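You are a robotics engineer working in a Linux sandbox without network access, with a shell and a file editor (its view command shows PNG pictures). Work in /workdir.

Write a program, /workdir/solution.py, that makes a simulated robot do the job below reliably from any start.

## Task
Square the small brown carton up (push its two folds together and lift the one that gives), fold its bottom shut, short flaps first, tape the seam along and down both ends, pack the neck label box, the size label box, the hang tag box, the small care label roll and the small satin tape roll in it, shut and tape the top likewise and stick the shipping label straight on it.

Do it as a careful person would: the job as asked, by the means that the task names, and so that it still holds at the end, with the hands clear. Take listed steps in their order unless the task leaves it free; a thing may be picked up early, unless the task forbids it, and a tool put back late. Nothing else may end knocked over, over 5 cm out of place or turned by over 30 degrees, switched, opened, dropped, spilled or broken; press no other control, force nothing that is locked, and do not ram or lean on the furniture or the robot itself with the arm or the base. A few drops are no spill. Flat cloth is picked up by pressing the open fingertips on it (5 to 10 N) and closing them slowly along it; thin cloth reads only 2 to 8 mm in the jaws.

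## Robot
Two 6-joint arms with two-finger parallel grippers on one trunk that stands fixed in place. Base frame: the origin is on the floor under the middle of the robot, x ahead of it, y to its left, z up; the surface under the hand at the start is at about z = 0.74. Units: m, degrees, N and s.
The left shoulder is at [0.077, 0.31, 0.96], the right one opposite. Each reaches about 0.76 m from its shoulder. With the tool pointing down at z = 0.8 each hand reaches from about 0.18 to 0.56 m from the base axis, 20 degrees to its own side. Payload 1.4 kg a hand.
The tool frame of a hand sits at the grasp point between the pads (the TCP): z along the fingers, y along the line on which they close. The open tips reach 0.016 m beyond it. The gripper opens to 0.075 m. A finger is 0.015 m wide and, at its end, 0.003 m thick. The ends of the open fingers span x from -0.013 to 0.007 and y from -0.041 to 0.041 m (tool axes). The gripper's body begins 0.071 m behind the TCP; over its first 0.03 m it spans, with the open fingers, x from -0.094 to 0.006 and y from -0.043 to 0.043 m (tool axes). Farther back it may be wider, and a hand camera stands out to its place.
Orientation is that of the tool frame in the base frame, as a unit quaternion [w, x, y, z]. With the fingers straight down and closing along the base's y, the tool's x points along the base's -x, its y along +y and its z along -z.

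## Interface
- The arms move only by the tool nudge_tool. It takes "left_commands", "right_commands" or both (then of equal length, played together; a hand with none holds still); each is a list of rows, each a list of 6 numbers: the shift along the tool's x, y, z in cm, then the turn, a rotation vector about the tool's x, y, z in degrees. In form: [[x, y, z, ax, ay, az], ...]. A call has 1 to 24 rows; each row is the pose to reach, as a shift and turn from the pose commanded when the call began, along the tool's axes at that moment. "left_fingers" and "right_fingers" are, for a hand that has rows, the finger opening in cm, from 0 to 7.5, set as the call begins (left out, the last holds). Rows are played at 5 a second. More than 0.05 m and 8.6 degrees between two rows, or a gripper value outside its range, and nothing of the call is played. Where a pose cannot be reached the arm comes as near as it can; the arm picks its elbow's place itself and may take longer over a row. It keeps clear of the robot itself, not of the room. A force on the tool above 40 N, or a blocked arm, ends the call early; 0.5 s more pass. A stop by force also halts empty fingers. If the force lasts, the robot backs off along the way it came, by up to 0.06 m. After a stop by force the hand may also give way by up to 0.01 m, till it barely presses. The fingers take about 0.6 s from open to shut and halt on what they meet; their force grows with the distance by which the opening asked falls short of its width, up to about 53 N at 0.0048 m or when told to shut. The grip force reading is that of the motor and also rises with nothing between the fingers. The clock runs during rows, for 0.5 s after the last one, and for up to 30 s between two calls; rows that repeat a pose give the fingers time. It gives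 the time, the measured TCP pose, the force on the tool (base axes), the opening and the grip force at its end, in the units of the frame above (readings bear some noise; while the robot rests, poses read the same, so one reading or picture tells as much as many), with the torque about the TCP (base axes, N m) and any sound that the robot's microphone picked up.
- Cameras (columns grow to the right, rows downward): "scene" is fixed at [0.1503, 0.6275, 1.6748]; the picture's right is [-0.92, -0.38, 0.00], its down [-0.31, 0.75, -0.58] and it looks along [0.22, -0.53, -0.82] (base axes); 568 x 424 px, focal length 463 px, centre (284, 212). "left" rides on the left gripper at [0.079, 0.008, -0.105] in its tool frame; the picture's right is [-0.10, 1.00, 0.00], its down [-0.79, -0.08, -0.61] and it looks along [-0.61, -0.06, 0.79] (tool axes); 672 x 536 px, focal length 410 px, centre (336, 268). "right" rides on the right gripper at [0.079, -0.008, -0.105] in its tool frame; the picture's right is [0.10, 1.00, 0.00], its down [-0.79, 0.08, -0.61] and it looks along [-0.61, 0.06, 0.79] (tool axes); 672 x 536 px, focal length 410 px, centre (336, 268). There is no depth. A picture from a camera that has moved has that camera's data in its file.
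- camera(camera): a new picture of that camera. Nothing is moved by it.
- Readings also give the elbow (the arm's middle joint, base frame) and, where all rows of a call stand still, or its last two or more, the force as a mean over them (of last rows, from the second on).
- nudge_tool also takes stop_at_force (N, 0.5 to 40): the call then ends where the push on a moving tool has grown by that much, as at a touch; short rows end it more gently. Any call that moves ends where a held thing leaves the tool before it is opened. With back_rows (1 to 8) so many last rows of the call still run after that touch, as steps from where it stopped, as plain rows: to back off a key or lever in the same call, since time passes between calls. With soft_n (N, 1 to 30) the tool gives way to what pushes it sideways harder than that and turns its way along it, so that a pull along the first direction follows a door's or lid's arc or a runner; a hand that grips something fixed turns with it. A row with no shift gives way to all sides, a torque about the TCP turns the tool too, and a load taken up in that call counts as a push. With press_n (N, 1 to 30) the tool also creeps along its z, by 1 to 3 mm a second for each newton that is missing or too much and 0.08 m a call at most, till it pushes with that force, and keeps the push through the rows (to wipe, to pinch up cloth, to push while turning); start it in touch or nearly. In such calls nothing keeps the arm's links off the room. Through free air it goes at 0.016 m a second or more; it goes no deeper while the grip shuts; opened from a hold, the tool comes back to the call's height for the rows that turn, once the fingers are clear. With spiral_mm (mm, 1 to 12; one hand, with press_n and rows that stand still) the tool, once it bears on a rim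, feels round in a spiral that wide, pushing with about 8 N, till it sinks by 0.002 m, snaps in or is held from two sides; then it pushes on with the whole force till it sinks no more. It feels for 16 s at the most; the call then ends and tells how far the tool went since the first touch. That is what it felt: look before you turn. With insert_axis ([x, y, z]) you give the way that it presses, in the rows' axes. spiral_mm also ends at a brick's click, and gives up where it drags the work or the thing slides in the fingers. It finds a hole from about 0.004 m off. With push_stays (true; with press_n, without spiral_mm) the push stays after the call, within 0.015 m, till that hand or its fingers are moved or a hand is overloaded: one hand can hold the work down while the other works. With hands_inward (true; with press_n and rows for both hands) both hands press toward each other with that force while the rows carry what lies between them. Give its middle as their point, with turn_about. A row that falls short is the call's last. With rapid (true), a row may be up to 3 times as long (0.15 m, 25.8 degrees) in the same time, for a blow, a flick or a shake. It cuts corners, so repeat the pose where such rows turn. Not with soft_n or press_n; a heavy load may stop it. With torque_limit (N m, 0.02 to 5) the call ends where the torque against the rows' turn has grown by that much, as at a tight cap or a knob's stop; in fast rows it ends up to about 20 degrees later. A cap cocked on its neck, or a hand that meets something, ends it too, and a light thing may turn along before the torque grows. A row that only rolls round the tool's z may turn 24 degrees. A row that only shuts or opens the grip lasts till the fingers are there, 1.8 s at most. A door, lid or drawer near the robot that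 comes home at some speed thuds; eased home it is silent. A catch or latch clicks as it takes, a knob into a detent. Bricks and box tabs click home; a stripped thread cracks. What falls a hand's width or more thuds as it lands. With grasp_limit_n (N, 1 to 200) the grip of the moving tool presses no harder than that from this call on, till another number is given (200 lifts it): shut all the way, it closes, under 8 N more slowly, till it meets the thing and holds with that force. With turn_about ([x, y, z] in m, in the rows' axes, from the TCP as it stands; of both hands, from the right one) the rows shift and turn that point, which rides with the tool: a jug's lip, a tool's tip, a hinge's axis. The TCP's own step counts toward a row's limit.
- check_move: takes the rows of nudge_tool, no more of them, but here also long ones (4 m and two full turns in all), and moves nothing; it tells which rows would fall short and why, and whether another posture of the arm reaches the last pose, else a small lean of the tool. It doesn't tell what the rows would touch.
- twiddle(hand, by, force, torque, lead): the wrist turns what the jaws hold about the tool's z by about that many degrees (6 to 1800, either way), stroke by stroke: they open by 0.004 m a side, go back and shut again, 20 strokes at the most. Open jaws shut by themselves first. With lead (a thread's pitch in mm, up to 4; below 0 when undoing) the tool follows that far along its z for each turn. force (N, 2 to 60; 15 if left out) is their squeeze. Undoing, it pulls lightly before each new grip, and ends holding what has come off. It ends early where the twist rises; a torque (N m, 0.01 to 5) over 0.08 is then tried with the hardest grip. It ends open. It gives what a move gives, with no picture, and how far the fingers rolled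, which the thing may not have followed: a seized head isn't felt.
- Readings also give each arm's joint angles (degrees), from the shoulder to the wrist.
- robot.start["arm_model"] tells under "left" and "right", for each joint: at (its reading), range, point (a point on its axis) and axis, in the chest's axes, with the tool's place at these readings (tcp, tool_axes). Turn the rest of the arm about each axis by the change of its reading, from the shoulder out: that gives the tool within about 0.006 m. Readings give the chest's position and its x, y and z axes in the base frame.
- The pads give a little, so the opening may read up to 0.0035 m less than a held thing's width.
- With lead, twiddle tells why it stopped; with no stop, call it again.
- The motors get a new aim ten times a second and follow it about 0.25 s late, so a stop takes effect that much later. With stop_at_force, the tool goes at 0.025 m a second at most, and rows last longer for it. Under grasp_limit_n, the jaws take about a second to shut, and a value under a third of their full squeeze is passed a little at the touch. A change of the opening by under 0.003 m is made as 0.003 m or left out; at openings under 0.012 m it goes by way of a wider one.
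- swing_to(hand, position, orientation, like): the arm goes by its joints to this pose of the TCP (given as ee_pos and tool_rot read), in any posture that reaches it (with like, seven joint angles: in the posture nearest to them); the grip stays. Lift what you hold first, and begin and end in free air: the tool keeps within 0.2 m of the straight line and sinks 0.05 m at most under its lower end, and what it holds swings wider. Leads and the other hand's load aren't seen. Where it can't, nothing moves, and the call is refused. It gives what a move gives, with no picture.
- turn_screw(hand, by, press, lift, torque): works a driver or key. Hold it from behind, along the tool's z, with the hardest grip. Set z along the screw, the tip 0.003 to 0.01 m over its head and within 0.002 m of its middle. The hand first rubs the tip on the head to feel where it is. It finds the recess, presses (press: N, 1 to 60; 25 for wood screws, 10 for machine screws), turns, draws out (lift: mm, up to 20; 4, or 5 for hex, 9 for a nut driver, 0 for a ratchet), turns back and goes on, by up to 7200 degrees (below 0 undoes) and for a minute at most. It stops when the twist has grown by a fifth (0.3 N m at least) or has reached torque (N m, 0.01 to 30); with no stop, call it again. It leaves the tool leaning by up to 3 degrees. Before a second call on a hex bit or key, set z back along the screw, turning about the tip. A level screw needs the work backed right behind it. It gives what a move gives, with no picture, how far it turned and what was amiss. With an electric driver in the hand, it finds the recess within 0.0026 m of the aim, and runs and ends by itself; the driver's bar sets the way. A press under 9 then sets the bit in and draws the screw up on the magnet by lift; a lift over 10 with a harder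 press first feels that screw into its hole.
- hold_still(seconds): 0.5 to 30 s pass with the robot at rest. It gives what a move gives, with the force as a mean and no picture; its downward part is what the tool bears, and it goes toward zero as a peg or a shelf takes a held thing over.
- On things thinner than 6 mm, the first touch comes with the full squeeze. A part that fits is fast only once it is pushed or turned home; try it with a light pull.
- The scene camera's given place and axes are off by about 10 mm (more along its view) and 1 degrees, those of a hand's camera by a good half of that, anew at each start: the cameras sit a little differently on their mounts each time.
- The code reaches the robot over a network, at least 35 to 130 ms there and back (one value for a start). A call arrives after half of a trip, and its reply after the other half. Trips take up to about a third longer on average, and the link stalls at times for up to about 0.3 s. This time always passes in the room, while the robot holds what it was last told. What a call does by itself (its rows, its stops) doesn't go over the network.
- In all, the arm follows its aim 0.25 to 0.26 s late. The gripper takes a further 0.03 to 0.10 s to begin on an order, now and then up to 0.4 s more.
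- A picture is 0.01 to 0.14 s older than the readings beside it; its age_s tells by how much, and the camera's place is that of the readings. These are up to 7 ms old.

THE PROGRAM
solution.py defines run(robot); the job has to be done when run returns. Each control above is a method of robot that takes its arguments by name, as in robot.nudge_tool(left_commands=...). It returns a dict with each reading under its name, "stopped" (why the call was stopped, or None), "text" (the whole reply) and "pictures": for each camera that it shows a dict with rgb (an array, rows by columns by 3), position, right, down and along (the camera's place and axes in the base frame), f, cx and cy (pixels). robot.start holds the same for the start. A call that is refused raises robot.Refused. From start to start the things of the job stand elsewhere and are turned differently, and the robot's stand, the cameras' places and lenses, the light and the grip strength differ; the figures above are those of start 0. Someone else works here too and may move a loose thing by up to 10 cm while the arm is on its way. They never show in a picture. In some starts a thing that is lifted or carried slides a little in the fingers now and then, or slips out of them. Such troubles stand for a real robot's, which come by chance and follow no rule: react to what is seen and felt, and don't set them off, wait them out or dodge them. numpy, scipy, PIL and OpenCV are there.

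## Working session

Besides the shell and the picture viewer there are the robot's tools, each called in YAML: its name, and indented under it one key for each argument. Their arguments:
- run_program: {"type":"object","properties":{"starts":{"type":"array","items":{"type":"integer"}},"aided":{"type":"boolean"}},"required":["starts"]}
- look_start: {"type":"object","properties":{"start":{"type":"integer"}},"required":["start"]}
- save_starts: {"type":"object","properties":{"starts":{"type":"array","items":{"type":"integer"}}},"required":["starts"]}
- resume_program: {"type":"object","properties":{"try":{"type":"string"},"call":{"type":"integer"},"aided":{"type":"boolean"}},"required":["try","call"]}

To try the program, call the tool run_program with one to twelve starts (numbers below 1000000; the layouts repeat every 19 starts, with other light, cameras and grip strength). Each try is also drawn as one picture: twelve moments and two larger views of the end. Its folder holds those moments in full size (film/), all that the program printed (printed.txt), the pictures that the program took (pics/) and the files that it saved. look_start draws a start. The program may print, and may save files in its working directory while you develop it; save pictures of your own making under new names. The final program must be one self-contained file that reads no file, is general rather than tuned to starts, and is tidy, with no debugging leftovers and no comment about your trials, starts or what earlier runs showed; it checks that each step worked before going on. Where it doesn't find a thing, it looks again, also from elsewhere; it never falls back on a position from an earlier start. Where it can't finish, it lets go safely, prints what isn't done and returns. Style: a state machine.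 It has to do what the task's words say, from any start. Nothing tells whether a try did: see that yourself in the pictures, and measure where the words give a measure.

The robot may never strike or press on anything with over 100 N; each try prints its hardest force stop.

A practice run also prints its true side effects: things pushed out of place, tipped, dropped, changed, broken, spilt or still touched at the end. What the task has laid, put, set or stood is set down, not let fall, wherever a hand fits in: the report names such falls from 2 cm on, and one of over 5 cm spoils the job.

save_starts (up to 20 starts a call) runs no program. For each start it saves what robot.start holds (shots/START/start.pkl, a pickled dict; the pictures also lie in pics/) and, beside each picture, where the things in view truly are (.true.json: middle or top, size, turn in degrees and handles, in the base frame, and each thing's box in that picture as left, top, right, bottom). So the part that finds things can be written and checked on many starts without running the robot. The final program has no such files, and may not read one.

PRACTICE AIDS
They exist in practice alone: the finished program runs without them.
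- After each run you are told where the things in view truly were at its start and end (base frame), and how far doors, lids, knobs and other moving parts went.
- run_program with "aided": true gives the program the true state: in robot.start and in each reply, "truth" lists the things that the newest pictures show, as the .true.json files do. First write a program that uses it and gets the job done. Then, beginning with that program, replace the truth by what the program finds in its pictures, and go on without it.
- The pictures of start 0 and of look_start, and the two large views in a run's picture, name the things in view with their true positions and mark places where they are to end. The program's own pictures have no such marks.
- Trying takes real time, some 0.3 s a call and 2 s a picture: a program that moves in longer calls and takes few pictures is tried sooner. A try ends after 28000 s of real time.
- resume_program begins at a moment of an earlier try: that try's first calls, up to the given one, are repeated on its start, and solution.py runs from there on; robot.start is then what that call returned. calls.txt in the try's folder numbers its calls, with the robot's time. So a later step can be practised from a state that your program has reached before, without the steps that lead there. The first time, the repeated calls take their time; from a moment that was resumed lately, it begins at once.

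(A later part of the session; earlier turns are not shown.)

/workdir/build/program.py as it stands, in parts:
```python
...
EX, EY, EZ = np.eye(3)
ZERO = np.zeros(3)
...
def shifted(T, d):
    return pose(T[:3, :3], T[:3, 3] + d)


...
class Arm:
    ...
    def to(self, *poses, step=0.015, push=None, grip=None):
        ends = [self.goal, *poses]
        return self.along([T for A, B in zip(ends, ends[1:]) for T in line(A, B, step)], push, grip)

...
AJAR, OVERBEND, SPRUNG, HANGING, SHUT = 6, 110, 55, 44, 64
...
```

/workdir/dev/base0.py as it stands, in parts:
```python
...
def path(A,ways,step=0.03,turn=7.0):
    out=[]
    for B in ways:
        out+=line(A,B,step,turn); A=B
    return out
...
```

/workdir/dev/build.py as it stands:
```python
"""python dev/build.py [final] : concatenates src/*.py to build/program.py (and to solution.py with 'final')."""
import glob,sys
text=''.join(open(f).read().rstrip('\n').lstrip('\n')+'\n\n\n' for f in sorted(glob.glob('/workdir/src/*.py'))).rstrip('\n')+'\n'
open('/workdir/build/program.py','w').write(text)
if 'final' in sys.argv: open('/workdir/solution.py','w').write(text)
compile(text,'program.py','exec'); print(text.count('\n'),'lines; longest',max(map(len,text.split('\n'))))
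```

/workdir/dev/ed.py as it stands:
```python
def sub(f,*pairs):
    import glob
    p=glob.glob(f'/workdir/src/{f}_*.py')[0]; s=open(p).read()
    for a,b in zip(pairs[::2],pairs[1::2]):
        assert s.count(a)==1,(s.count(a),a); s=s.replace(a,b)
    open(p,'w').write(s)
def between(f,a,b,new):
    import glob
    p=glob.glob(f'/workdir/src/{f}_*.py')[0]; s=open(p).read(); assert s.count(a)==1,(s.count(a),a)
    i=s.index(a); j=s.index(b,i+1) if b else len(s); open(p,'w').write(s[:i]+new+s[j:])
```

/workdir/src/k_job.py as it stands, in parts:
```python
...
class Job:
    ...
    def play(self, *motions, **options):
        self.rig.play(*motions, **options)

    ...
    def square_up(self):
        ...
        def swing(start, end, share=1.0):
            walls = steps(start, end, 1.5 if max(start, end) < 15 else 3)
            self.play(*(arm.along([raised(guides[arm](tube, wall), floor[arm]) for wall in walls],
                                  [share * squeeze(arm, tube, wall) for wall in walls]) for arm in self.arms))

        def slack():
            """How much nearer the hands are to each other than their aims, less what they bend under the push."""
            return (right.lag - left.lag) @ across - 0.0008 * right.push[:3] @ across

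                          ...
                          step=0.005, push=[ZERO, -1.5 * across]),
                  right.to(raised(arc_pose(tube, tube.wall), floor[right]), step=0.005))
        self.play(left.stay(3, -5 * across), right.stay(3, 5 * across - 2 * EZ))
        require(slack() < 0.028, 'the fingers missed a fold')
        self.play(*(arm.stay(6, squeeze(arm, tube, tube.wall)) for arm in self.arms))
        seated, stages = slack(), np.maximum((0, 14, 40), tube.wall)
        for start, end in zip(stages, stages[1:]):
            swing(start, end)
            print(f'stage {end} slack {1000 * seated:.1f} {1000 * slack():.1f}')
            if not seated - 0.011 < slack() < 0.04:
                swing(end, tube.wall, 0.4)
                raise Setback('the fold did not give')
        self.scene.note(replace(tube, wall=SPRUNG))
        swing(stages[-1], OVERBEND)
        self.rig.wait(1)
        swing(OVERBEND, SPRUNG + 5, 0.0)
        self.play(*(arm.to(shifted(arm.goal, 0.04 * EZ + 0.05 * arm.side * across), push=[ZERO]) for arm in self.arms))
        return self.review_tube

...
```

```bash
cd /workdir && cut -c1-200 runs/088_start0/log.txt | grep -v travel | head -70
```

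```text
107   190 STATE 8 square_up
110   198 SHOW square_up:[2351] F(-4,74,-2)y88 B(5,-75,-2) lw2 L(-5,0,-0)ff(0.0,0.0,0.0)+(0.7,-0.3,-0.0) R(-4,-2,0)ff(0.0,0.0,0.0)+(0.3,0.3,-0.4)
111   199 SHOW square_up:[2352] F(-4,74,-2)y88 B(5,-75,-2) lw2 L(-5,1,-1)ff(0.0,0.0,-3.0)+(0.6,-0.5,0.1) R(-4,-2,-1)ff(0.0,0.0,-3.0)+(0.3,0.2,-0.0)
112   200 SHOW square_up:[2365] F(-4,75,-3)y88 B(5,-75,-2) lw2 L(-0,-3,-0)ff(0.0,-1.5,0.0)+(0.2,0.4,0.6) R(-4,-2,0)ff(0.0,0.0,-3.0)+(0.3,0.1,-0.4)
113   202 SHOW square_up:[2368] F(-4,72,-3)y88 B(5,-78,-2) lw2 L(1,-8,-0)ff(0.0,-5.0,0.0)+(-0.2,1.2,1.2) R(-4,1,1)ff(-0.0,5.0,-2.0)+(0.3,-0.4,-0.2)
114   204 SHOW square_up:[2370] F(-4,72,-3)y88 B(5,-78,-2) lw2 L(1,-9,0)ff(-0.0,-8.4,-0.0)+(-0.2,1.5,1.3) R(-5,2,1)ff(-0.0,8.4,-0.1)+(0.4,-0.7,-0.3)
115   206 SHOW square_up/swing:[2373] F(3,72,-5)y89 B(22,-77,-5) lw2 L(2,-8,-1)ff(-0.0,-6.4,-0.2)+(-0.2,1.4,1.4) R(-1,0,-3)ff(0.0,6.4,-0.6)+(0.2,-0.9,0.9)
115   206 PRINT stage 14.0 slack 5.0 3.6
116   208 SHOW square_up/swing:[2373] F(21,82,-5)y89 B(65,-62,-7) lw2 L(3,-0,-1)ff(0.0,-2.8,-0.5)+(-0.2,0.3,0.5) R(1,-13,-3)ff(-0.0,2.8,-0.8)+(0.1,2.3,-0.7)
116   208 PRINT stage 40.0 slack 5.0 -15.7
117   212 SHOW square_up/swing:[2376] F(-3,74,-3)y88 B(5,-76,-2) lw2 L(0,-5,1)ff(-0.0,-3.4,-0.0)+(0.2,0.5,0.4) R(-4,2,1)ff(-0.0,3.4,-0.0)+(0.5,0.4,-0.1)
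117   212 PRINT square_up: the fold did not give
118   213 SHOW let_go:[] F(-0,76,-4)y88 B(13,-73,-3) lw5 L(4,5,3)ff(0.0,0.0,0.0)+(0.1,-2.4,-1.6) R(-4,-3,3)ff(0.0,0.0,0.0)+(0.5,1.1,-1.7)
119   214 SHOW let_go/lift:[] F(-4,77,-3)y88 B(9,-73,-3) lw4 L(4,5,-4)ff(0.0,0.0,0.0)+(-0.7,-0.9,1.1)
120   215 SHOW let_go/lift:[] F(-4,77,-4)y88 B(5,-73,-4) lw2 R(4,-3,0)ff(0.0,0.0,0.0)+(-0.4,0.6,-0.4)
120   215 STATE 9 review_tube
124   224     fit q0.97 carton (449,4) -1.7 lying w2 n0 f0 r0 l0 | err (1,-1,0) -0 tilt 0 f0 b0 l0 W2 [ov0]
124   224 STATE 10 drag_blank
127   227     fit q0.98 carton (449,3) -1.7 lying w2 n0 f0 r0 l0 | err (1,1,0) -0 tilt 0 f0 l0 b0 W2 [ov1]
127   227 STATE 11 square_up
130   235 SHOW square_up:[2351] F(-4,76,-1)y88 B(5,-74,-1) lw2 L(-4,0,-0)ff(0.0,0.0,0.0)+(0.7,-0.4,-0.1) R(-4,-2,0)ff(0.0,0.0,0.0)+(0.1,0.1,-0.2)
131   236 SHOW square_up:[2352] F(-4,76,-1)y88 B(5,-74,-1) lw2 L(-5,1,-1)ff(0.0,0.0,-3.0)+(0.7,-0.5,0.2) R(-4,-2,-0)ff(0.0,0.0,-3.0)+(0.1,0.1,0.1)
132   238 SHOW square_up:[2365] F(-4,75,-1)y88 B(5,-75,-0) lw2 L(-1,-3,-1)ff(-0.0,-1.5,0.0)+(0.3,0.4,0.7) R(-4,-2,0)ff(0.0,0.0,-3.0)+(0.1,0.1,-0.2)
133   239 SHOW square_up:[2368] F(-4,72,-2)y88 B(5,-78,-1) lw2 L(1,-8,-0)ff(0.0,-5.0,0.0)+(-0.1,1.3,1.2) R(-5,1,1)ff(-0.0,5.0,-2.0)+(0.3,-0.3,-0.2)
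134   241 SHOW square_up:[2370] F(-4,71,-3)y87 B(5,-78,-1) lw2 L(1,-14,1)ff(0.0,-21.0,-0.1)+(-0.1,2.3,1.5) R(-6,6,2)ff(-0.0,21.0,-0.3)+(0.3,-1.4,0.1)
135   243 SHOW square_up/swing:[2373] F(-4,71,-3)y88 B(33,-75,-2) lw13 L(1,-12,1)ff(-0.0,-15.9,-0.5)+(-0.1,2.0,1.3) R(-3,5,-0)ff(0.0,15.9,-1.6)+(0.3,-1.3,0.4)
135   243 PRINT stage 14.0 slack 3.1 4.5
136   245 SHOW square_up/swing:[2373] F(-4,72,-4)y88 B(95,-44,-4) lw39 L(2,-7,-0)ff(-0.0,-6.9,-1.3)+(-0.2,2.0,1.1) R(0,2,0)ff(0.0,6.9,-2.0)+(0.0,-0.5,-0.0)
136   245 PRINT stage 40.0 slack 3.1 4.0
137   246 SHOW square_up/swing:[2379] F(-17,70,-4)y88 B(90,-38,-4) lw44 L(1,-7,-0)ff(0.0,-6.2,-1.5)+(-0.3,2.3,1.1) R(0,2,1)ff(0.0,6.2,-2.0)+(-0.1,-0.5,-0.1)
139   251 SHOW square_up/swing:[2381] F(-17,73,-2)y88 B(27,-71,-2) lw16 L(2,-3,-0)ff(0.0,0.0,0.0)+(0.0,0.8,0.2) R(-3,-0,-2)ff(0.0,0.0,0.0)+(0.2,-0.2,0.6)
140   252 SHOW square_up:[2382] F(-17,73,-2)y88 B(27,-71,-2) lw16 L(1,0,-1)ff(0.0,0.0,0.0)+(-0.2,0.5,0.4) R(-1,-1,-2)ff(0.0,0.0,0.0)+(0.0,-0.1,0.5)
140   252 STATE 12 review_tube
143   257     fit q0.96 carton (451,-5) -1.9 lying w16 n0 f0 r0 l0 | err (-1,-0,0) 0 tilt 0 r0 b0 l0 f0 W16 [ov2]
143   257 STATE 13 square_up
145   262 SHOW square_up:[2351] F(-22,74,2)y88 B(11,-73,0) lw11 L(-4,2,-0)ff(0.0,0.0,0.0)+(0.4,-0.2,-0.3) R(-3,-2,0)ff(0.0,0.0,0.0)+(0.4,0.4,-0.1)
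146   264 SHOW square_up:[2352] F(-22,74,2)y88 B(11,-73,0) lw11 L(-4,2,-1)ff(0.0,0.0,-3.0)+(0.3,-0.0,-0.0) R(-3,-1,-0)ff(0.0,0.0,-3.0)+(0.3,0.4,0.0)
147   266 SHOW square_up:[2365] F(-22,76,0)y88 B(21,-69,-1) lw15 L(0,-0,1)ff(0.0,-1.5,0.0)+(0.2,-0.3,-0.4) R(-3,-4,-9)ff(0.0,0.0,-3.0)+(-0.3,0.8,4.1)
148   267 SHOW square_up:[2368] F(-22,76,0)y89 B(25,-68,-2) lw17 L(-0,-2,1)ff(0.0,-5.0,0.0)+(0.2,0.0,-0.4) R(-2,0,-5)ff(-0.0,5.0,-2.0)+(0.2,-0.1,2.2)
149   269 SHOW square_up:[2370] F(-22,75,0)y89 B(34,-65,-2) lw21 L(-1,-5,2)ff(0.0,-15.1,-0.5)+(0.2,0.7,-0.1) R(-1,8,3)ff(-0.0,15.1,-1.7)+(0.4,-1.8,-1.5)
150   270 SHOW square_up/swing:[2373] F(-22,75,0)y89 B(35,-65,-2) lw21 L(-1,-5,2)ff(0.0,-15.1,-0.5)+(0.2,0.7,-0.1) R(-2,8,3)ff(-0.0,15.1,-1.7)+(0.5,-1.9,-1.6)
150   270 PRINT stage 15.688386080782006 slack 0.8 1.0
151   272 SHOW square_up/swing:[2373] F(-22,75,-1)y89 B(85,-34,-2) lw43 L(-0,-2,-1)ff(0.0,-6.9,-1.3)+(0.0,0.7,0.4) R(-2,8,-2)ff(0.0,6.9,-2.0)+(0.1,-1.5,1.3)
151   272 PRINT stage 40.0 slack 0.8 4.7
152   277 SHOW square_up/swing:[2379] F(-62,47,-2)y89 B(81,103,-1) lw113 L(0,-0,1)ff(-0.0,-2.2,-1.5)+(-0.1,0.2,-0.1) R(-3,1,-5)ff(0.0,2.2,-2.1)+(0.1,-0.9,1.9)
154   283 SHOW square_up/swing:[2381] F(-63,45,-2)y89 B(71,-29,-2) lw60 L(1,-0,0)ff(0.0,0.0,0.0)+(-0.0,0.3,-0.1) R(-3,-1,-4)ff(0.0,0.0,0.0)+(0.2,-0.2,1.6)
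155   285 SHOW square_up:[2382] F(-63,45,-2)y89 B(63,-41,-3) lw55 L(2,1,-2)ff(0.0,0.0,0.0)+(-0.1,0.2,0.6) R(-0,-3,-4)ff(0.0,0.0,0.0)+(-0.1,0.1,1.3)
155   285 STATE 14 review_tube
158   290     fit q0.93 carton (451,-10) -1.0 lying w55 n0 f0 r0 l0 |  [ov3]
158   290 STATE 15 stand_up
161   301   stand_up:[2403] R lag(0,1,-0) F[-5, -2, 3] w59.8 | 
162   302   stand_up:[2404] R lag(4,3,9) F[0, 1, -5] w2.4 | 
163   306   stand_up:[2407] R lag(18,6,6) F[-8, -4, -4] w2.4 | 
164   307   stand_up:[2408] R lag(3,5,11) F[11, 4, 7] w2.4 | 
165   309   stand_up:[2409] R lag(2,3,9) F[5, 3, 3] w39.5 | 
166   310   stand_up:[2410] R lag(1,4,0) F[-12, -2, -6] w39.5 | 
166   310 STATE 16 review_tube
170   317     fit q0.63 carton (388,-6) -2.2 inverted w50 n0 f0 r0 l0 | err (1,3,-1) -1 tilt 90 f0 r0 l0 b-6 W48 [ov4]
170   317     fit q0.63 carton (388,-6) -2.2 inverted w50 n0 f0 r0 l0 | err (1,3,-1) -1 tilt 90 f0 r0 l0 b-6 W48 [ov5]
170   317     fit q0.27 carton (457,34) -2.8 lying w28 n0 f0 r0 l0 | err (-126,14,124) -0 tilt 90 f0 r0 l0 b-6 W48 [ov6]
170   317     fit q0.24 carton (456,21) -2.2 lying w65 n0 f0 r0 l0 | err (-122,92,-15) -1 tilt 90 f0 r0 l0 b-6 W48 [ov7]
170   317 STATE 17 bring_to_station
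```

```bash
cd /workdir && cat > tmp/e.py <<'EOF'
import sys; sys.path.insert(0,'dev')
from ed import *
sub('k','''            print(f'stage {end} slack {1000 * seated:.1f} {1000 * slack():.1f}')
''','','''                swing(end, tube.wall, 0.4)
''','''                leave(end, tube.wall, 0.25)
''','''        swing(OVERBEND, SPRUNG + 5, 0.0)
        self.play(*(arm.to(shifted(arm.goal, 0.04 * EZ + 0.05 * arm.side * across), push=[ZERO]) for arm in self.arms))
''','''        leave(OVERBEND, SPRUNG + 5, 0.0)
''','''        def slack():''','''        def leave(start, end, share):
            swing(start, end, share)
            self.play(*(arm.to(shifted(arm.goal, 0.04 * EZ + 0.05 * arm.side * across), push=[ZERO])
                        for arm in self.arms))

        def slack():''')
EOF
python tmp/e.py && python dev/build.py; grep -n "STATE\|PRINT" runs/080_start9/log.txt | cut -c1-150 | tail -42; sed -n '/def bring_to_station/,$p' src/k_job.py
```

```text
2732 lines; longest 119
1:  0     0 STATE 0 survey
35: 60    82 STATE 1 clear_space
47: 71   102 STATE 2 clear_space
59: 82   118 STATE 3 clear_space
60: 82   118 STATE 4 drag_blank
68: 97   138 STATE 5 drag_blank
71:100   143 STATE 6 square_up
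84:113   172 STATE 7 review_tube
87:117   178 STATE 8 stand_up
95:124   195 STATE 9 review_tube
101:127   200 STATE 10 bring_to_station
111:138   232 STATE 11 review_station
114:141   238 STATE 12 bring_to_station
115:141   238 STATE 13 park_gun
124:149   255 STATE 14 park_gun
127:151   258 STATE 15 fold_short_flaps
141:166   296 STATE 16 fold_far_flap
153:178   320 STATE 17 fold_near_flap
163:188   339 STATE 18 tape
177:202   368 PRINT the tape was not heard to catch
198:220   412 PRINT tape: the tape broke on the way
202:223   416 STATE 19 review_flaps
211:233   424 STATE 20 tape
220:242   444 PRINT tape: a move was stopped (stopped in row 23 (right hand): the arm was blocked; the commanded pose is now the measured one)
229:250   458 STATE 21 review_flaps
236:253   463 STATE 22 fold_far_flap
237:253   463 PRINT fold_far_flap: the left hand cannot reach a pose
241:256   467 STATE 23 review_flaps
244:259   469 STATE 24 fold_far_flap
245:259   469 PRINT fold_far_flap: the left hand cannot reach a pose
249:262   473 STATE 25 review_flaps
252:267   476 STATE 26 fold_far_flap
253:267   476 PRINT fold_far_flap: the left hand cannot reach a pose
257:270   480 STATE 27 review_flaps
260:273   481 STATE 28 fold_far_flap
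261:273   481 PRINT fold_far_flap: the left hand cannot reach a pose
265:276   485 STATE 29 review_flaps
268:279   487 STATE 30 fold_far_flap
269:279   487 PRINT fold_far_flap: the left hand cannot reach a pose
273:282   491 STATE 31 review_flaps
    def bring_to_station(self):
        """Carries the carton by its short flaps to where it is shut, and sets its corners square."""
        carton, station = self.carton, self.station
        if near(carton, station, 0.02, 6) and abs(carton.wall - 90) < 6:
            self.done.add('carton squared up')
            return self.park_gun
        lift, pull = (0.012, 2 * EZ) if carton.stance == 'upright' else (0.006, ZERO)
        self.move({arm: pinch_pose(arm, carton, HOVER) for arm in self.arms}, 0.04)
        self.play(*(arm.to(pinch_pose(arm, carton)) for arm in self.arms))
        self.play(*(arm.stay(4, grip=0.0) for arm in self.arms))
        require(min(arm.width for arm in self.arms) > 0.001, 'the fingers missed a flap')
        self.play(*(arm.to(pinch_pose(arm, carton, lift), step=0.006, push=pull) for arm in self.arms))
        stops = [replace(station, wall=91.0)]
        if carton.wall < 80:
            stops.insert(0, sheared(self.layout.stood))
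        for stop in stops:
            route = passing(self.carton, stop)
            self.scene.note(stop)
            self.play(*(arm.along([pinch_pose(arm, each, lift) for each in route]) for arm in self.arms))
            if stop is not stops[-1]:
                self.rig.wait(7)
        self.play(*(arm.to(pinch_pose(arm, self.carton), step=0.006, push=ZERO) for arm in self.arms))
        self.play(*(arm.stay(3, grip=0.04) for arm in self.arms))
        self.lift(*self.arms, height=HOVER)
        return self.review_station

    def review_station(self):
        self.eyes.look(self.carton, self.arms, wall=6)
        return self.bring_to_station

    def swing_gun(self, place):
        """Turns the gun on the table by its handle."""
        right = self.right
        gun = self.eyes.look(self.scene['tape gun'], [right])
        self.gun_home = self.gun_home or gun
        if near(gun, place, 0.02, 8):
            return True
        self.move({right: raised(gun.frame @ TURNING_GRIP, 0.06)}, 0.05)
        start, end = gun.frame @ TURNING_GRIP, place.frame @ TURNING_GRIP
        self.play(right.to(start))
        self.play(right.stay(4, grip=0.0))
        require(abs(right.width - HANDLE) < 0.005, 'the fingers missed the handle')
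        self.scene.note(place)
        self.play(right.to(raised(start, 0.02), raised(end, 0.02), end, step=0.012))
        self.play(right.stay(3, grip=0.05))
        self.lift(right, height=0.06)
        return False

    def park_gun(self):
        return self.fold_short_flaps if self.swing_gun(self.layout.parked) else self.park_gun

    def begin_fold(self, arm, fold):
        """Brings the slant of the fingers up to a flap from its outside; gives the flap's angle."""
        angle = min(getattr(self.carton, fold.flap), 40)
        T = fold.pose(self.carton, angle)
        outside = shifted(T, self.carton.toward(FLAPS[fold.flap] * 0.016))
        self.move({arm: raised(outside, 0.018)}, 0.0)
        self.play(arm.to(outside, T, step=0.009, push=[ZERO]))
        return angle

    def press(self, arm, fold, *angles):
        for start, end in zip(angles, angles[1:]):
            if end > start:
                self.play(fold.press(arm, self.carton, start, end))
                shortfall = arm.lag @ self.carton.toward(fold.normal(end))
                require(-0.035 < shortfall < 0.008, f'the {fold.flap} flap did not fold')

    def fold_short_flaps(self):
        """Creases the right flap well past shut, then folds the left one and holds both down with one hand."""
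        left, right = self.left, self.right
        self.move({left: left.rest})
        carton, past_shut = self.carton, 112 if self.carton.stance == 'inverted' else 105
        self.press(right, RIGHT_FOLD, self.begin_fold(right, RIGHT_FOLD), 60, past_shut)
        self.rig.wait(3)
        self.play(right.along([RIGHT_FOLD.pose(carton, angle) for angle in steps(past_shut, 40, 12)], [ZERO]))
        carton = self.eyes.look(replace(carton, right=64.0), [left], wall=3, right=8, far=5, near=3)
        require(carton.right > 50, 'the right flap sprang back')
        self.press(right, LEFT_FOLD, self.begin_fold(right, LEFT_FOLD), 60, 98)
        self.play(right.to(BRIDGE.pose(carton, 100), step=0.01, push=BRIDGE.push(carton, 100)))
        self.scene.note(replace(carton, right=92.0, left=92.0))
        return self.fold_far_flap

    def fold_far_flap(self):
        """Folds the far flap over the short ones; the right hand leaves them and pins it."""
        left, right, carton = self.left, self.right, self.carton
        start = self.begin_fold(left, FAR_FOLD)
        self.press(left, FAR_FOLD, start, max(start, 25), 50)
        if right.push.any():
            T = raised(right.goal, 0.06)
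            self.play(right.to(T, shifted(T, carton.toward((-0.02, -0.04, 0.05))), step=0.02, push=[ZERO]))
        self.press(left, FAR_FOLD, 50, 70, 93)
        self.scene.note(replace(carton, far=90.0, right=90.0, left=90.0))
        self.move({right: raised(pin_pose(carton), 0.025)}, 0.0)
        self.play(right.to(pin_pose(carton), step=0.008))
        self.play(right.stay(2, -8 * EZ))
        self.lift(left)
        return self.fold_near_flap

    def fold_near_flap(self):
        """Folds the near flap and keeps both shut with the left hand, across the seam."""
        left, right = self.left, self.right
        carton = self.eyes.look(self.carton, [left], far=8)
        require(carton.far > SHUT, 'the far flap sprang up')
        self.press(left, NEAR_FOLD, self.begin_fold(left, NEAR_FOLD), 46, 90)
        self.play(left.stay(3, -13 * EZ), right.to(raised(right.goal, 0.04), push=[ZERO]))
        carton = self.eyes.look(carton.shut(), [right], near=8, far=8)
        require(min(carton.near, carton.far) > SHUT, 'the long flaps sprang up')
        self.scene.note(carton.shut())
        return self.tape

    def review_flaps(self):
        """Sees which flaps are still open after a setback."""
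        carton = self.carton
        states = [replace(carton, near=near_angle, far=far_angle, right=short, left=short)
                  for near_angle, far_angle, short in ((0, 0, 0), (0, 0, 60), (0, 45, 85), (45, 45, 85), (90, 90, 90))]
        carton = self.eyes.look(carton, self.arms, states, near=12, far=12)
        if min(carton.near, carton.far) > SHUT:
            self.scene.note(carton.shut())
            return self.tape
        return self.fold_far_flap if carton.far > 25 else self.fold_short_flaps

    def tape(self):
        """Rolls one strip up the right end, along the seam and down the left end."""
        left, right, carton = self.left, self.right, self.carton
        gun = self.eyes.look(self.scene['tape gun'], [right])
        T = gun.frame @ TAPING_GRIP
        self.move({right: raised(T, 0.06)}, 0.05)
        self.take(right, gun, T, HANDLE, GUN_BALLS, GUN_LOAD)
        self.move({right: taping_pose(carton, *TAPE_START[0, :3])}, past=[gun])
        if not left.push.any():
            self.pin(self.layout.anchor(carton), [gun])
        self.catch_tape()
        for part in (TAPE_RISE[:3], TAPE_RISE[2:]):
            self.play(rolling(right, carton, part, 0.012))
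        self.lift(left, height=0.02)
        self.pin(self.layout.anchor(carton), [gun])
        for part in (TAPE_FALL[:4], TAPE_FALL[3:8], TAPE_FALL[7:]):
            self.play(rolling(right, carton, part, 0.007))
        unbroken = 'snap' not in self.rig.sounds
        self.play(rolling(right, carton, TAPE_CUT, 0.007))
        self.lift(left, height=0.02)
        self.move({left: left.rest}, past=[gun])
        self.put(right, T, [gun])
        require(unbroken, 'the tape broke on the way')
        return self.check_tape

    def catch_tape(self):
        """Presses the roller on the right end and rolls it a little, harder each time, till the tape is heard."""
        way = TAPE_START
        self.rig.sounds.clear()
        for harder in (1.0, 1.2, 1.4):
            catch = TAPE_CATCH * (1, 1, 1, harder, 1)
            self.play(rolling(self.right, self.carton, [*way, catch[0]], 0.012))
            self.play(rolling(self.right, self.carton, catch, 0.003))
            if 'rip' in self.rig.sounds:
                return
            way = [catch[-1], *TAPE_START[1:]]
        print('the tape was not heard to catch')

    def pin(self, T, past):
        self.move({self.left: raised(T, 0.02)}, 0.0, past)
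        self.play(self.left.to(T, step=0.008))
        self.play(self.left.stay(2, ANCHOR_PUSH))

    def seam_taped(self, carton, arm):
        """Whether the half of the seam on the arm's side is taped; None if it cannot be seen."""
        ends = sorted((0, arm.side * LENGTH / 2))
        seam = lattice([block((-0.008, ends[0], LID), (0.008, ends[1], LID), carton.frame)], 0.008)
        return self.eyes.taped(seam, carton.toward(EX * 0.048), EZ, 0.08, arm)

    def end_taped(self, carton, arm):
        end = arm.side * (LENGTH / 2 + CARD)
        tail = lattice([block((-0.008, end, LID - 0.034), (0.008, end, LID - 0.014), carton.frame)], 0.005)
        return self.eyes.taped(tail, carton.toward(EX * 0.048), carton.toward(EY * arm.side), 0.04, arm)

    def check_tape(self):
        carton = self.eyes.look(self.carton, self.arms)
        for arm, taped in itertools.product(self.arms, (self.seam_taped, self.end_taped)):
            require(taped(carton, arm) is not False, f'tape is missing toward the {arm.name} end')
        self.done.add('bottom shut and taped' if carton.stance == 'inverted' else 'top shut and taped')
        return self.turn_over if carton.stance == 'inverted' else self.stick_label

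    def slide(self, station):
        """Slides and turns the shut carton between both hands."""
        carton = self.carton
        force = 2.5 if carton.stance == 'inverted' else 4.0
        route = passing(carton, station, turn=4.5)

        def squeeze(arm, each):
            return each.toward(unit(EX - EY)) * force * arm.side

        self.move({arm: cage_pose(arm, carton, 0.015, 0.04) for arm in self.arms}, 0.05)
        self.play(*(arm.to(cage_pose(arm, carton, 0.015), cage_pose(arm, carton), step=0.012) for arm in self.arms))
        self.play(*(arm.stay(2, squeeze(arm, carton)) for arm in self.arms))
        self.scene.note(station)
        self.play(*(arm.along([cage_pose(arm, each) for each in route], [squeeze(arm, each) for each in route])
                    for arm in self.arms))
        self.play(*(arm.to(cage_pose(arm, station, 0.015), cage_pose(arm, station, 0.015, 0.04), push=[ZERO])
                    for arm in self.arms))
        return self.eyes.look(station, self.arms)

    def turn_over(self):
        """Lifts the carton between both hands, rolls it half a turn and sets it on its taped bottom."""
        carton = self.carton
        if not near(carton, self.layout.spit, 0.02, 8):
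            self.slide(carton.placed(self.layout.spit.place))
            return self.turn_over

        def through(stages, **options):
            ways = {arm: [spit_pose(arm, carton, *stage) for stage in stages] for arm in self.arms}
            self.play(*(arm.along(way, **options) for arm, way in ways.items()))

        self.move({arm: spit_pose(arm, carton, SPIT_GRIP, 0, 0.02) for arm in self.arms}, 0.0)
        through([(SPIT_GRIP, 0, out) for out in steps(0.02, 0, 0.007)])
        self.play(*(arm.stay(3, carton.toward(-13 * EY * arm.side)) for arm in self.arms))
        through([(height, 0) for height in steps(SPIT_GRIP, SPIT_CLEAR, 0.012)])
        self.scene.note(carton.turned_over())
        through([(SPIT_CLEAR, roll) for roll in steps(0, SPIT_ROLL, 6.9)])
        through([(height, SPIT_ROLL) for height in steps(SPIT_CLEAR, SPIT_DOWN, 0.01)])
        through([(SPIT_DOWN + 0.005, SPIT_ROLL - 5, out) for out in steps(0, 0.025, 0.01)], push=[ZERO])
        return self.review_turn

    def review_turn(self):
        """Sees where the carton stands, and by the tape on its top whether it is still bottom up."""
        carton = self.eyes.look(self.carton, self.arms)
        if len(self.unpacked) == len(GOODS):
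            upright = carton.stance == 'upright'
            inverted = carton.turned_over() if upright else carton
            if all(self.seam_taped(inverted, arm) is upright for arm in self.arms):
                self.scene.note(carton.turned_over())
        return self.pack if self.carton.stance == 'upright' else self.turn_over

    def pack(self):
        """Packs the next good; one that stands awkwardly is first put down somewhere handier."""
        if not self.unpacked:
            self.done.add('goods packed')
            return self.bring_to_station
        left, carton, good = self.left, self.carton, self.scene[self.unpacked[0]]
        stowage = Stowage(self.layout, self.unpacked, carton)
        grade, grasp = stowage.fetching(good, self.scene.boxes(good))
        if grade != stowage.DIRECT:
            relocation = stowage.relocation(good)
            require(relocation, f'the {good.name} is out of reach')
            self.relocate(*relocation)
            return self.pack
        good = self.pick(grasp)
        berthed = BERTHS[good.name].holding(good, carton)
        T, opening = grasp.pose(berthed), good.size[1] + 0.012
        way = threaded(left, shifted(T, carton.toward((0, 0.006, 0.006))), opening, left.held, carton)
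        self.move({left: way[-1]}, past=[good])
        require(abs(left.width - good.size[1]) < 0.007, 'the thing slipped out')
        self.play(left.along(way[::-1] + [raised(T, 0.003), T]))
        require(np.linalg.norm(left.lag) < 0.02, f'the {good.name} did not go in')
        require(abs(left.width - good.size[1]) < 0.007, 'the thing slipped out')
        self.release(left, opening)
        del self.scene[self.unpacked.pop(0)]
        self.play(left.along(way))
        return self.review_turn

    def stick_label(self):
        """Peels the label off its feeder, lays its free end on the far flap, lets go and presses it down."""
        left, right, carton = self.left, self.right, self.carton
        station, hold = self.layout.labelling(carton)
        if station is not carton:
            self.slide(station)
            return self.stick_label
        self.move({left: left.rest})
        label = self.eyes.look(self.scene['shipping label'], [right])
        (before, pinch, *way_off), (above, laid, *way_out) = hold.peeling(label), hold.laying(carton)
        self.move({right: before}, 0.03)
        self.play(right.to(pinch, step=0.01))
        self.play(right.stay(4, grip=0.0))
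        self.play(right.to(*way_off, step=0.01))
        right.held = hold.balls()
        self.move({right: above, left: raised(dab_pose(carton, 0.06), 0.06)}, 0.0, [label])
        self.play(right.to(laid, step=0.01))
        self.dab(0.035)
        self.release(right, 0.015)
        self.play(right.to(*way_out, step=0.01))
        self.scene.note(stuck_label(carton))
        self.move({right: right.rest})
        for along, across in ((0, 0), (-0.036, 0.018), (-0.036, -0.018), (0.036, -0.018), (0.036, 0.018)):
            self.dab(along, across)
        self.lift(left)
        return self.check_label

    def dab(self, along, across=0.0):
        T = dab_pose(self.carton, along, across)
        self.play(self.left.to(raised(self.left.goal, 0.012), raised(T, 0.012), T, push=[ZERO]))
        self.play(self.left.stay(2, -5 * EZ))

    def check_label(self):
        """The label is on the carton, or else still on its feeder."""
        meant = self.scene.note(stuck_label(self.eyes.look(self.carton, [self.left])))
        label = self.eyes.sight(meant, [self.left])
        if not label:
            label = self.eyes.sight(Label(*self.scene['label feeder'].place), [self.right])
            require(label, 'the label is neither on the carton nor on its feeder')
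            return self.stick_label
        if near(label, meant, 0.03, 10):
            self.done.add('label stuck on')
        else:
            print('the label has stuck askew')
        return self.return_gun

    def return_gun(self):
        if not self.swing_gun(self.gun_home):
            return self.return_gun
        self.done.add('tape gun put back')
        return self.withdraw

    def withdraw(self):
        self.move({arm: arm.rest for arm in self.arms})


def run(robot):
    Job(robot).run()
```

```bash
cd /workdir && awk '/STATE 17 /,/STATE 22 /' runs/080_start9/log.txt | cut -c1-200; sed -n '/^TAPE_START/,/^def cage_pose/p' src/i_handling.py | head -80
```

```text
178   320 STATE 17 fold_near_flap
179   322   fold_near_flap/look/sight/inspect/shoot/travel:[2490] L lag(-1,1,-3) | err (10,-4,-1) 4 tilt 90 r90 b90 f0 l90 W87
180   322     fit q0.94 carton (405,-15) 45.4 inverted w88 n1 f88 r90 l90 | err (2,2,-1) 0 tilt 90 r90 b90 f0 l90 W87 [ov24]
182   330   fold_near_flap/begin_fold/travel:[2492] L lag(0,-0,-4) | err (2,2,-1) 0 tilt 90 r90 f0 b90 l90
183   331   fold_near_flap/begin_fold:[2492] L lag(-4,1,-2) F[-8, 3, -3] w0.0 | err (2,2,-1) 0 tilt 90 r90 f1 b90 l90 W87
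184   333   fold_near_flap/press:[2492] L lag(-5,1,3) F[-9, 2, 5] w0.0 | err (5,5,-1) 0 tilt 90 r90 f40 l90 b90 W88
185   335   fold_near_flap/press:[2492] L lag(-0,-5,-0) F[-8, 0, 7] w0.0 | err (5,4,-1) 0 tilt 90 r90 l90 f90 b90 W88
186   336   fold_near_flap:[2493] L lag(0,-4,-1) F[-6, -1, 12] w0.0 R lag(0,4,3) F[-10, -1, -4] w0.0 | err (5,4,-1) 0 tilt 90 l90 f90 r90 b86 W88
187   339   fold_near_flap/look/sight/inspect/shoot/travel:[2494] R lag(-2,0,-2) | err (5,5,-1) 0 tilt 90 l90 f90 b86 W88 r90
188   339     fit q0.93 carton (411,-11) 45.4 inverted w88 n89 f90 r90 l90 | err (-0,1,-1) 0 tilt 90 l90 f90 b86 W88 r90 [ov25]
188   339 STATE 18 tape
189   342   tape/look/sight/inspect/shoot/travel:[2513] R lag(-1,-2,-1) | err (-0,1,-1) 0 tilt 90 l90 f90 b86 W88 r90
190   342     fit q0.86 tape gun (374,-469) 46.8 |  [ov26]
191   347   tape/travel:[2515] R lag(-3,3,-3) | err (-0,1,-1) 0 tilt 90 l90 f90 b86 W88 r90
192   348   tape/take:[2516] R lag(-6,6,-1) F[0, 0, 5] w49.9 | err (-0,1,-1) 0 tilt 90 l90 f90 b86 W88 r90
193   350   tape/take:[2516] R lag(-1,1,-2) F[-1, 1, 5] w21.8 | err (-0,1,-1) 0 tilt 90 l90 f90 b86 W88 r90
194   352   tape/take:[2516] R lag(10,-0,4) F[1, 2, -8] w21.8 | err (-0,1,-1) 0 tilt 90 l90 f90 b86 W88 r90
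196   358   tape/travel:[2517] R lag(0,1,-6) | err (1,1,-1) 0 tilt 90 l90 f90 b86 W88 r90
197   360   tape/catch_tape:[2520] R lag(1,-1,-7) F[12, -2, -5] w21.8 | err (1,1,-1) 0 tilt 90 l90 f90 b86 W88 r90
198   361   tape/catch_tape:[2520] R lag(1,-1,-12) F[4, -4, -10] w21.8 | err (1,2,-1) 0 tilt 90 l90 f90 b86 W88 r90
199   363   tape/catch_tape:[2520] R lag(-1,1,-9) F[14, -4, -5] w21.8 | err (1,2,-1) 0 tilt 90 l90 f90 b86 W88 r90
200   364   tape/catch_tape:[2520] R lag(-1,1,-14) F[5, -5, -10] w21.8 | err (2,3,-1) 1 tilt 90 l90 f90 b86 W88 r90
201   366   tape/catch_tape:[2520] R lag(-2,3,-8) F[13, -4, -5] w21.8 | err (2,3,-1) 1 tilt 90 l90 f90 b86 W88 r90
202   368   tape/catch_tape:[2520] R lag(-3,5,-15) F[5, -4, -11] w21.8 | err (3,5,-1) 3 tilt 90 l90 f90 b86 W88 r90
202   368 PRINT the tape was not heard to catch
203   369   tape:[2522] R lag(-1,3,-5) F[0, -1, -9] w21.8 | err (3,5,-1) 3 tilt 90 l90 f90 b86 W88 r90
204   372   TEXT heard: rip
204   372   tape:[2522] R lag(28,-35,-34) F[15, -2, -3] w21.8 | err (-6,13,-1) 6 tilt 90 l90 f90 b86 W88 r90
205   373   TEXT heard: rip
205   373   tape/lift:[2523] L lag(-8,2,9) F[-1, 0, -1] w0.0 | err (-38,48,-1) 5 tilt 90 f66 b64 r88 l88 W90
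206   377   tape/pin/travel:[2524] L lag(-3,-2,5) | err (-117,49,-1) -10 tilt 90 f61 b53 r88 l88 W90
207   378   tape/pin:[2524] L lag(-2,-7,17) F[-1, 2, 9] w0.0 | err (-112,51,-1) -11 tilt 90 f66 r88 b57 l88 W90
208   379   tape/pin:[2524] L lag(-6,-6,0) F[-1, -1, 19] w0.0 | err (-110,52,-1) -12 tilt 90 f90 r90 b66 l90 W90
209   384   TEXT heard: snap
209   384   tape:[2526] R lag(13,-22,-24) F[-1, -10, -1] w21.8 | err (-109,53,-1) -12 tilt 90 f90 r90 b66 l90 W90
210   386   tape:[2526] R lag(18,-15,9) F[1, 6, -3] w21.8 | err (-109,53,-1) -12 tilt 90 f90 r90 b66 l90 W90
211   388   tape:[2526] R lag(24,-18,30) F[0, 0, 8] w21.8 | err (-109,53,-1) -12 tilt 90 f90 r90 b66 l90 W90
212   390   tape:[2528] R lag(12,-12,36) F[0, -9, 3] w21.8 | err (-109,53,-1) -12 tilt 90 f90 r90 b66 l90 W90
213   391   tape/lift:[2529] L lag(-3,-3,1) F[-1, -1, -5] w0.0 | err (-108,53,-1) -12 tilt 90 f68 r88 l88 b53 W90
214   394   tape/travel:[2530] L lag(3,1,-2) | err (-80,195,-1) -31 tilt 90 l87 W90 f52 b52 r87
216   407   tape/put/travel:[2531] R lag(0,-2,-0) | err (-80,195,-1) -31 tilt 90 l87 W90 f52 b52
217   409   tape/put:[2531] R lag(14,7,12) F[0, 0, 4] w21.8 | err (-80,195,-1) -31 tilt 90 l87 W90 f52 b52
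218   410   tape/put/release:[2531] R lag(13,7,9) F[0, -1, 8] w21.8 | err (-80,195,-1) -31 tilt 90 l87 W90 f52 b52
219   411   tape/put/release:[2531] R lag(1,4,-3) F[-1, 0, 3] w45.8 | err (-80,195,-1) -31 tilt 90 l87 W90 f52 b52
220   412   tape/put/lift:[2531] R lag(4,1,0) F[1, 0, -5] w45.8 | err (-80,195,-1) -31 tilt 90 l87 W90 f52 b52
220   412 PRINT tape: the tape broke on the way
221   414   let_go:[] L lag(-1,2,-0) F[0, -2, -4] w15.0 R lag(2,2,1) F[1, 0, -4] w60.8 | err (-80,195,-1) -31 tilt 90 l87 W90 f52 b52
222   415   let_go/lift:[] L lag(2,4,-1) F[-4, -4, -5] w15.0 | err (-80,195,-1) -31 tilt 90 l87 W90 f52 b52 r87
223   416   let_go/lift:[] R lag(4,0,0) F[1, 1, -4] w60.8 | err (-80,195,-1) -31 tilt 90 l87 W90 f52 b52 r87
223   416 STATE 19 review_flaps
224   420   review_flaps/look/sight/inspect/shoot/travel:[2504] L lag(-1,-1,-2) R lag(-2,1,-2) | err (-80,195,-1) -31 tilt 90 f52 r87 l87 b52 W90
233   424     fit q0.01 carton (412,-11) 45.7 inverted w88 n92 f90 r90 l90 | err (-81,195,-1) -31 tilt 90 f52 r87 l87 b52 W90 [ov27]
233   424     fit q0.01 carton (436,-18) 46.3 inverted w88 n0 f0 r0 l0 | err (-103,200,-1) -32 tilt 90 f52 r87 l87 b52 W90 [ov28]
233   424     fit q0.00 carton (434,-19) 47.1 inverted w88 n7 f0 r60 l60 | err (-100,201,-1) -32 tilt 90 f52 r87 l87 b52 W90 [ov29]
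233   424     fit q0.00 carton (411,-11) 45.4 inverted w88 n0 f45 r85 l85 | err (-80,195,-1) -31 tilt 90 f52 r87 l87 b52 W90 [ov30]
233   424     fit q0.00 carton (426,-20) 46.3 inverted w88 n48 f45 r85 l85 | err (-93,202,-1) -32 tilt 90 f52 r87 l87 b52 W90 [ov31]
233   424     fit q0.01 carton (412,-11) 45.7 inverted w88 n92 f90 r90 l90 | err (-81,195,-1) -31 tilt 90 f52 r87 l87 b52 W90 [ov32]
233   424     find q0.82 carton (458,254) 14.7 inverted w91 n88 f90 r90 l90 | err (3,3,-1) 0 tilt 90 f52 r87 l87 b52 W90 [ov33]
233   424 STATE 20 tape
234   429   tape/look/sight/inspect/shoot/travel:[2513] R lag(-1,-1,-2) | err (3,3,-1) 0 tilt 90 f52 r87 l87 b52 W90
235   429     fit q0.88 tape gun (388,-459) 46.6 | err (2,1) z769 0 tilt 0 [ov34]
236   431   tape/travel:[2515] R lag(-5,2,-3) | err (3,3,-1) 0 tilt 90 f52 r87 l87 b52 W90
237   433   tape/take:[2516] R lag(-7,3,-3) F[-1, -1, 4] w49.9 | err (3,3,-1) 0 tilt 90 f52 r87 l87 b52 W90
238   435   tape/take:[2516] R lag(-2,1,-2) F[-1, -1, 4] w21.8 | err (3,3,-1) 0 tilt 90 f52 r87 l87 b52 W90
239   436   tape/take:[2516] R lag(2,-1,-3) F[-1, 0, -8] w21.8 | err (3,3,-1) 0 tilt 90 f52 r87 l87 b52 W90
240   442   TEXT stopped in row 23 (right hand): the arm was blocked; the commanded pose is now the measured one
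242   444   tape/travel:[2517] R lag(0,0,0) | err (3,3,-1) 0 tilt 90 f52 r87 l87 b52 W90
242   444 PRINT tape: a move was stopped (stopped in row 23 (right hand): the arm was blocked; the commanded pose is now the measured one)
243   449   let_go/put/travel:[] R lag(-2,-0,-1) | err (3,3,-1) 0 tilt 90 f52 r87 l87 b52 W90
244   450   let_go/put:[] R lag(-3,2,-1) F[1, 0, -1] w21.8 | err (3,3,-1) 0 tilt 90 f52 r87 l87 b52 W90
245   451   let_go/put/release:[] R lag(-2,2,-4) F[-1, 2, 2] w21.8 | err (3,3,-1) 0 tilt 90 f52 r87 l87 b52 W90
246   453   let_go/put/release:[] R lag(-1,2,-3) F[0, 0, -1] w45.8 | err (3,3,-1) 0 tilt 90 f52 r87 l87 b52 W90
247   454   let_go/put/lift:[] R lag(2,-1,-1) F[0, 2, -4] w45.8 | err (3,3,-1) 0 tilt 90 f52 r87 l87 b52 W90
248   456   let_go:[] L lag(-0,-0,-0) F[0, 0, 0] w74.9 R lag(1,0,0) F[2, -1, -4] w60.8 | err (3,3,-1) 0 tilt 90 f52 r87 l87 b52 W90
249   457   let_go/lift:[] L lag(3,1,-0) F[-6, -3, -4] w74.9 | err (3,3,-1) 0 tilt 90 f52 r87 b52 l87 W90
250   458   let_go/lift:[] R lag(2,-1,-0) F[1, 1, -4] w60.8 | err (3,3,-1) 0 tilt 90 f52 r87 b52 l87 W90
250   458 STATE 21 review_flaps
251   463   review_flaps/look/sight/inspect/shoot/travel:[2504] L lag(-1,-1,-2) R lag(-3,1,-2) | err (3,3,-1) 0 tilt 90 f52 l87 b52 r87 W90
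253   463     fit q0.57 carton (459,257) 15.0 inverted w90 n78 f77 r90 l90 | err (3,-0,-1) -0 tilt 90 f52 l87 b52 r87 W90 [ov35]
253   463     fit q0.30 carton (461,244) 17.1 inverted w88 n9 f0 r0 l0 | err (0,13,-1) -2 tilt 90 f52 l87 b52 r87 W90 [ov36]
253   463     fit q0.47 carton (460,257) 14.9 inverted w90 n26 f0 r60 l60 | err (2,-1,-1) -0 tilt 90 f52 l87 b52 r87 W90 [ov37]
253   463     fit q0.68 carton (459,256) 14.9 inverted w90 n25 f52 r85 l85 | err (2,-0,-1) -0 tilt 90 f52 l87 b52 r87 W90 [ov38]
253   463     fit q0.85 carton (459,256) 14.9 inverted w90 n50 f52 r85 l85 | err (3,-0,-1) -0 tilt 90 f52 l87 b52 r87 W90 [ov39]
253   463 STATE 22 fold_far_flap
TAPE_START = np.array([(-0.16, 0, -10, 0, 0), (-0.14, -0.041, -10, 0, 0), (-0.1255, -0.041, -10, 1, 0)])
TAPE_CATCH = np.array([(-0.1255, -0.041, -10, 5, 0), (-0.1255, -0.03, -10, 5, 0)])
TAPE_RISE = np.array([TAPE_CATCH[-1], (-0.1255, -0.004, -8, 3.5, 0), (-0.1255, 0.016, -5, 0, 0),
                      (-0.11, 0.02, 0, 0, 0), (-0.108, 0.012, 0, 0, -5), (-0.03, 0.012, 5, 1, -5)])
TAPE_FALL = np.array([TAPE_RISE[-1], (0.025, 0.012, 20, 0, -5), (0.07, 0.012, 59, 0, -5), (0.1, 0.012, 59, 0, -5),
                      (0.112, 0.012, 59, 0, -3), (0.13, 0.004, 59, 0, 0), (0.13, -0.01, 59, 0, 0),
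                      (0.1255, -0.01, 59, -4.8, -1), (0.1255, -0.05, 59, -4.8, -0.7)])
TAPE_CUT = np.array([TAPE_FALL[-1], (0.1255, -0.05, 59, 0, 0), (0.14, -0.05, 59, 0, 0)])


def taping_pose(carton, along, over, lean):
    R = np.column_stack([(0, -sin(lean), -cos(lean)), (0, -cos(lean), sin(lean)), -EX])
    return shifted(carton.frame @ pose(R, vec(0, along, LID + over) - R @ ROLLER) @ TAPING_GRIP, GUN_SAG)


def rolling(arm, carton, way, step):
    rows = [row for a, b in zip(way, way[1:]) for row in steps(a, b, vec(step, step, 5, 9, 9))]
    poses = [taping_pose(carton, *row[:3]) for row in rows]
    forces = [carton.toward((0, *row[3:])) for row in rows]
    lever = apply(inverse(TAPING_GRIP), ROLLER)
    return arm.along(poses, [np.r_[force, np.cross(T[:3, :3] @ lever, force)] for T, force in zip(poses, forces)])


ANCHOR_PUSH = -16 * EZ


def anchor_poses(carton):
    """Ways for the left hand to pin the carton beside the seam while the gun rolls down the left end."""
    return [tip_at(down(carton.yaw + yaw, pitch) @ rot_z(roll), carton.at(0.06, 0.091, LID))
            for yaw in (-112, -120, -104, -127) for pitch in (57, 64, 50) for roll in (-30, -15, -45, 0)]


@dataclass(frozen=True)
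class Grasp:
    """A hand about a good, across its width; the fingers point along its x, that far beyond its middle.

    A hand that comes askew turns the good into line as it shuts.
    """
    arm: Arm
    good: Good
    pitch: float
    offset: float = 0.0
    skew: float = 0.0

    @property
    def opening(self):
        return OPEN if self.skew else min(OPEN, self.good.size[1] + 0.022)

    def aligned(self, good):
        x, y, _ = good.over(self.offset, 0, 0) - rot_z(good.yaw + self.skew) @ EX * self.offset
        return good.placed((x, y, good.yaw + self.skew))

    def pose(self, good):
        point = good.at(self.offset + 0.007 * math.tan(rad(max(self.pitch, 0))), 0, good.size[2] - 0.016)
        return tip_at(down(good.yaw, self.pitch), point)

    def reach(self, good=None):
        T = self.pose(good or self.aligned(self.good))
        return Reach(self.arm, [T, raised(T, 0.03)], self.opening, gap=0.006)


@dataclass(frozen=True)
class Berth:
    """A good's place on the carton's middle line: how far right of its middle and how far above its floor."""
    along: float
    layer: float
    pitch: float
    offset: float

    def holding(self, good, carton):
        x, y, z = carton.over(0, -self.along, 2 * CARD + 0.0005 + self.layer)
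        return replace(good, x=x, y=y, yaw=carton.yaw - 90, base=z)


BERTHS = {'neck label box': Berth(0.058, 0, 46, 0.018), 'size label box': Berth(0.069, 0.034, 46, 0.007),
          'hang tag box': Berth(-0.044, 0, -3, 0.031), 'care label roll': Berth(-0.004, 0.036, 3, 0),
          'satin tape roll': Berth(-0.066, 0.036, -7, 0)}


def threaded(arm, start, width, held, carton):
```

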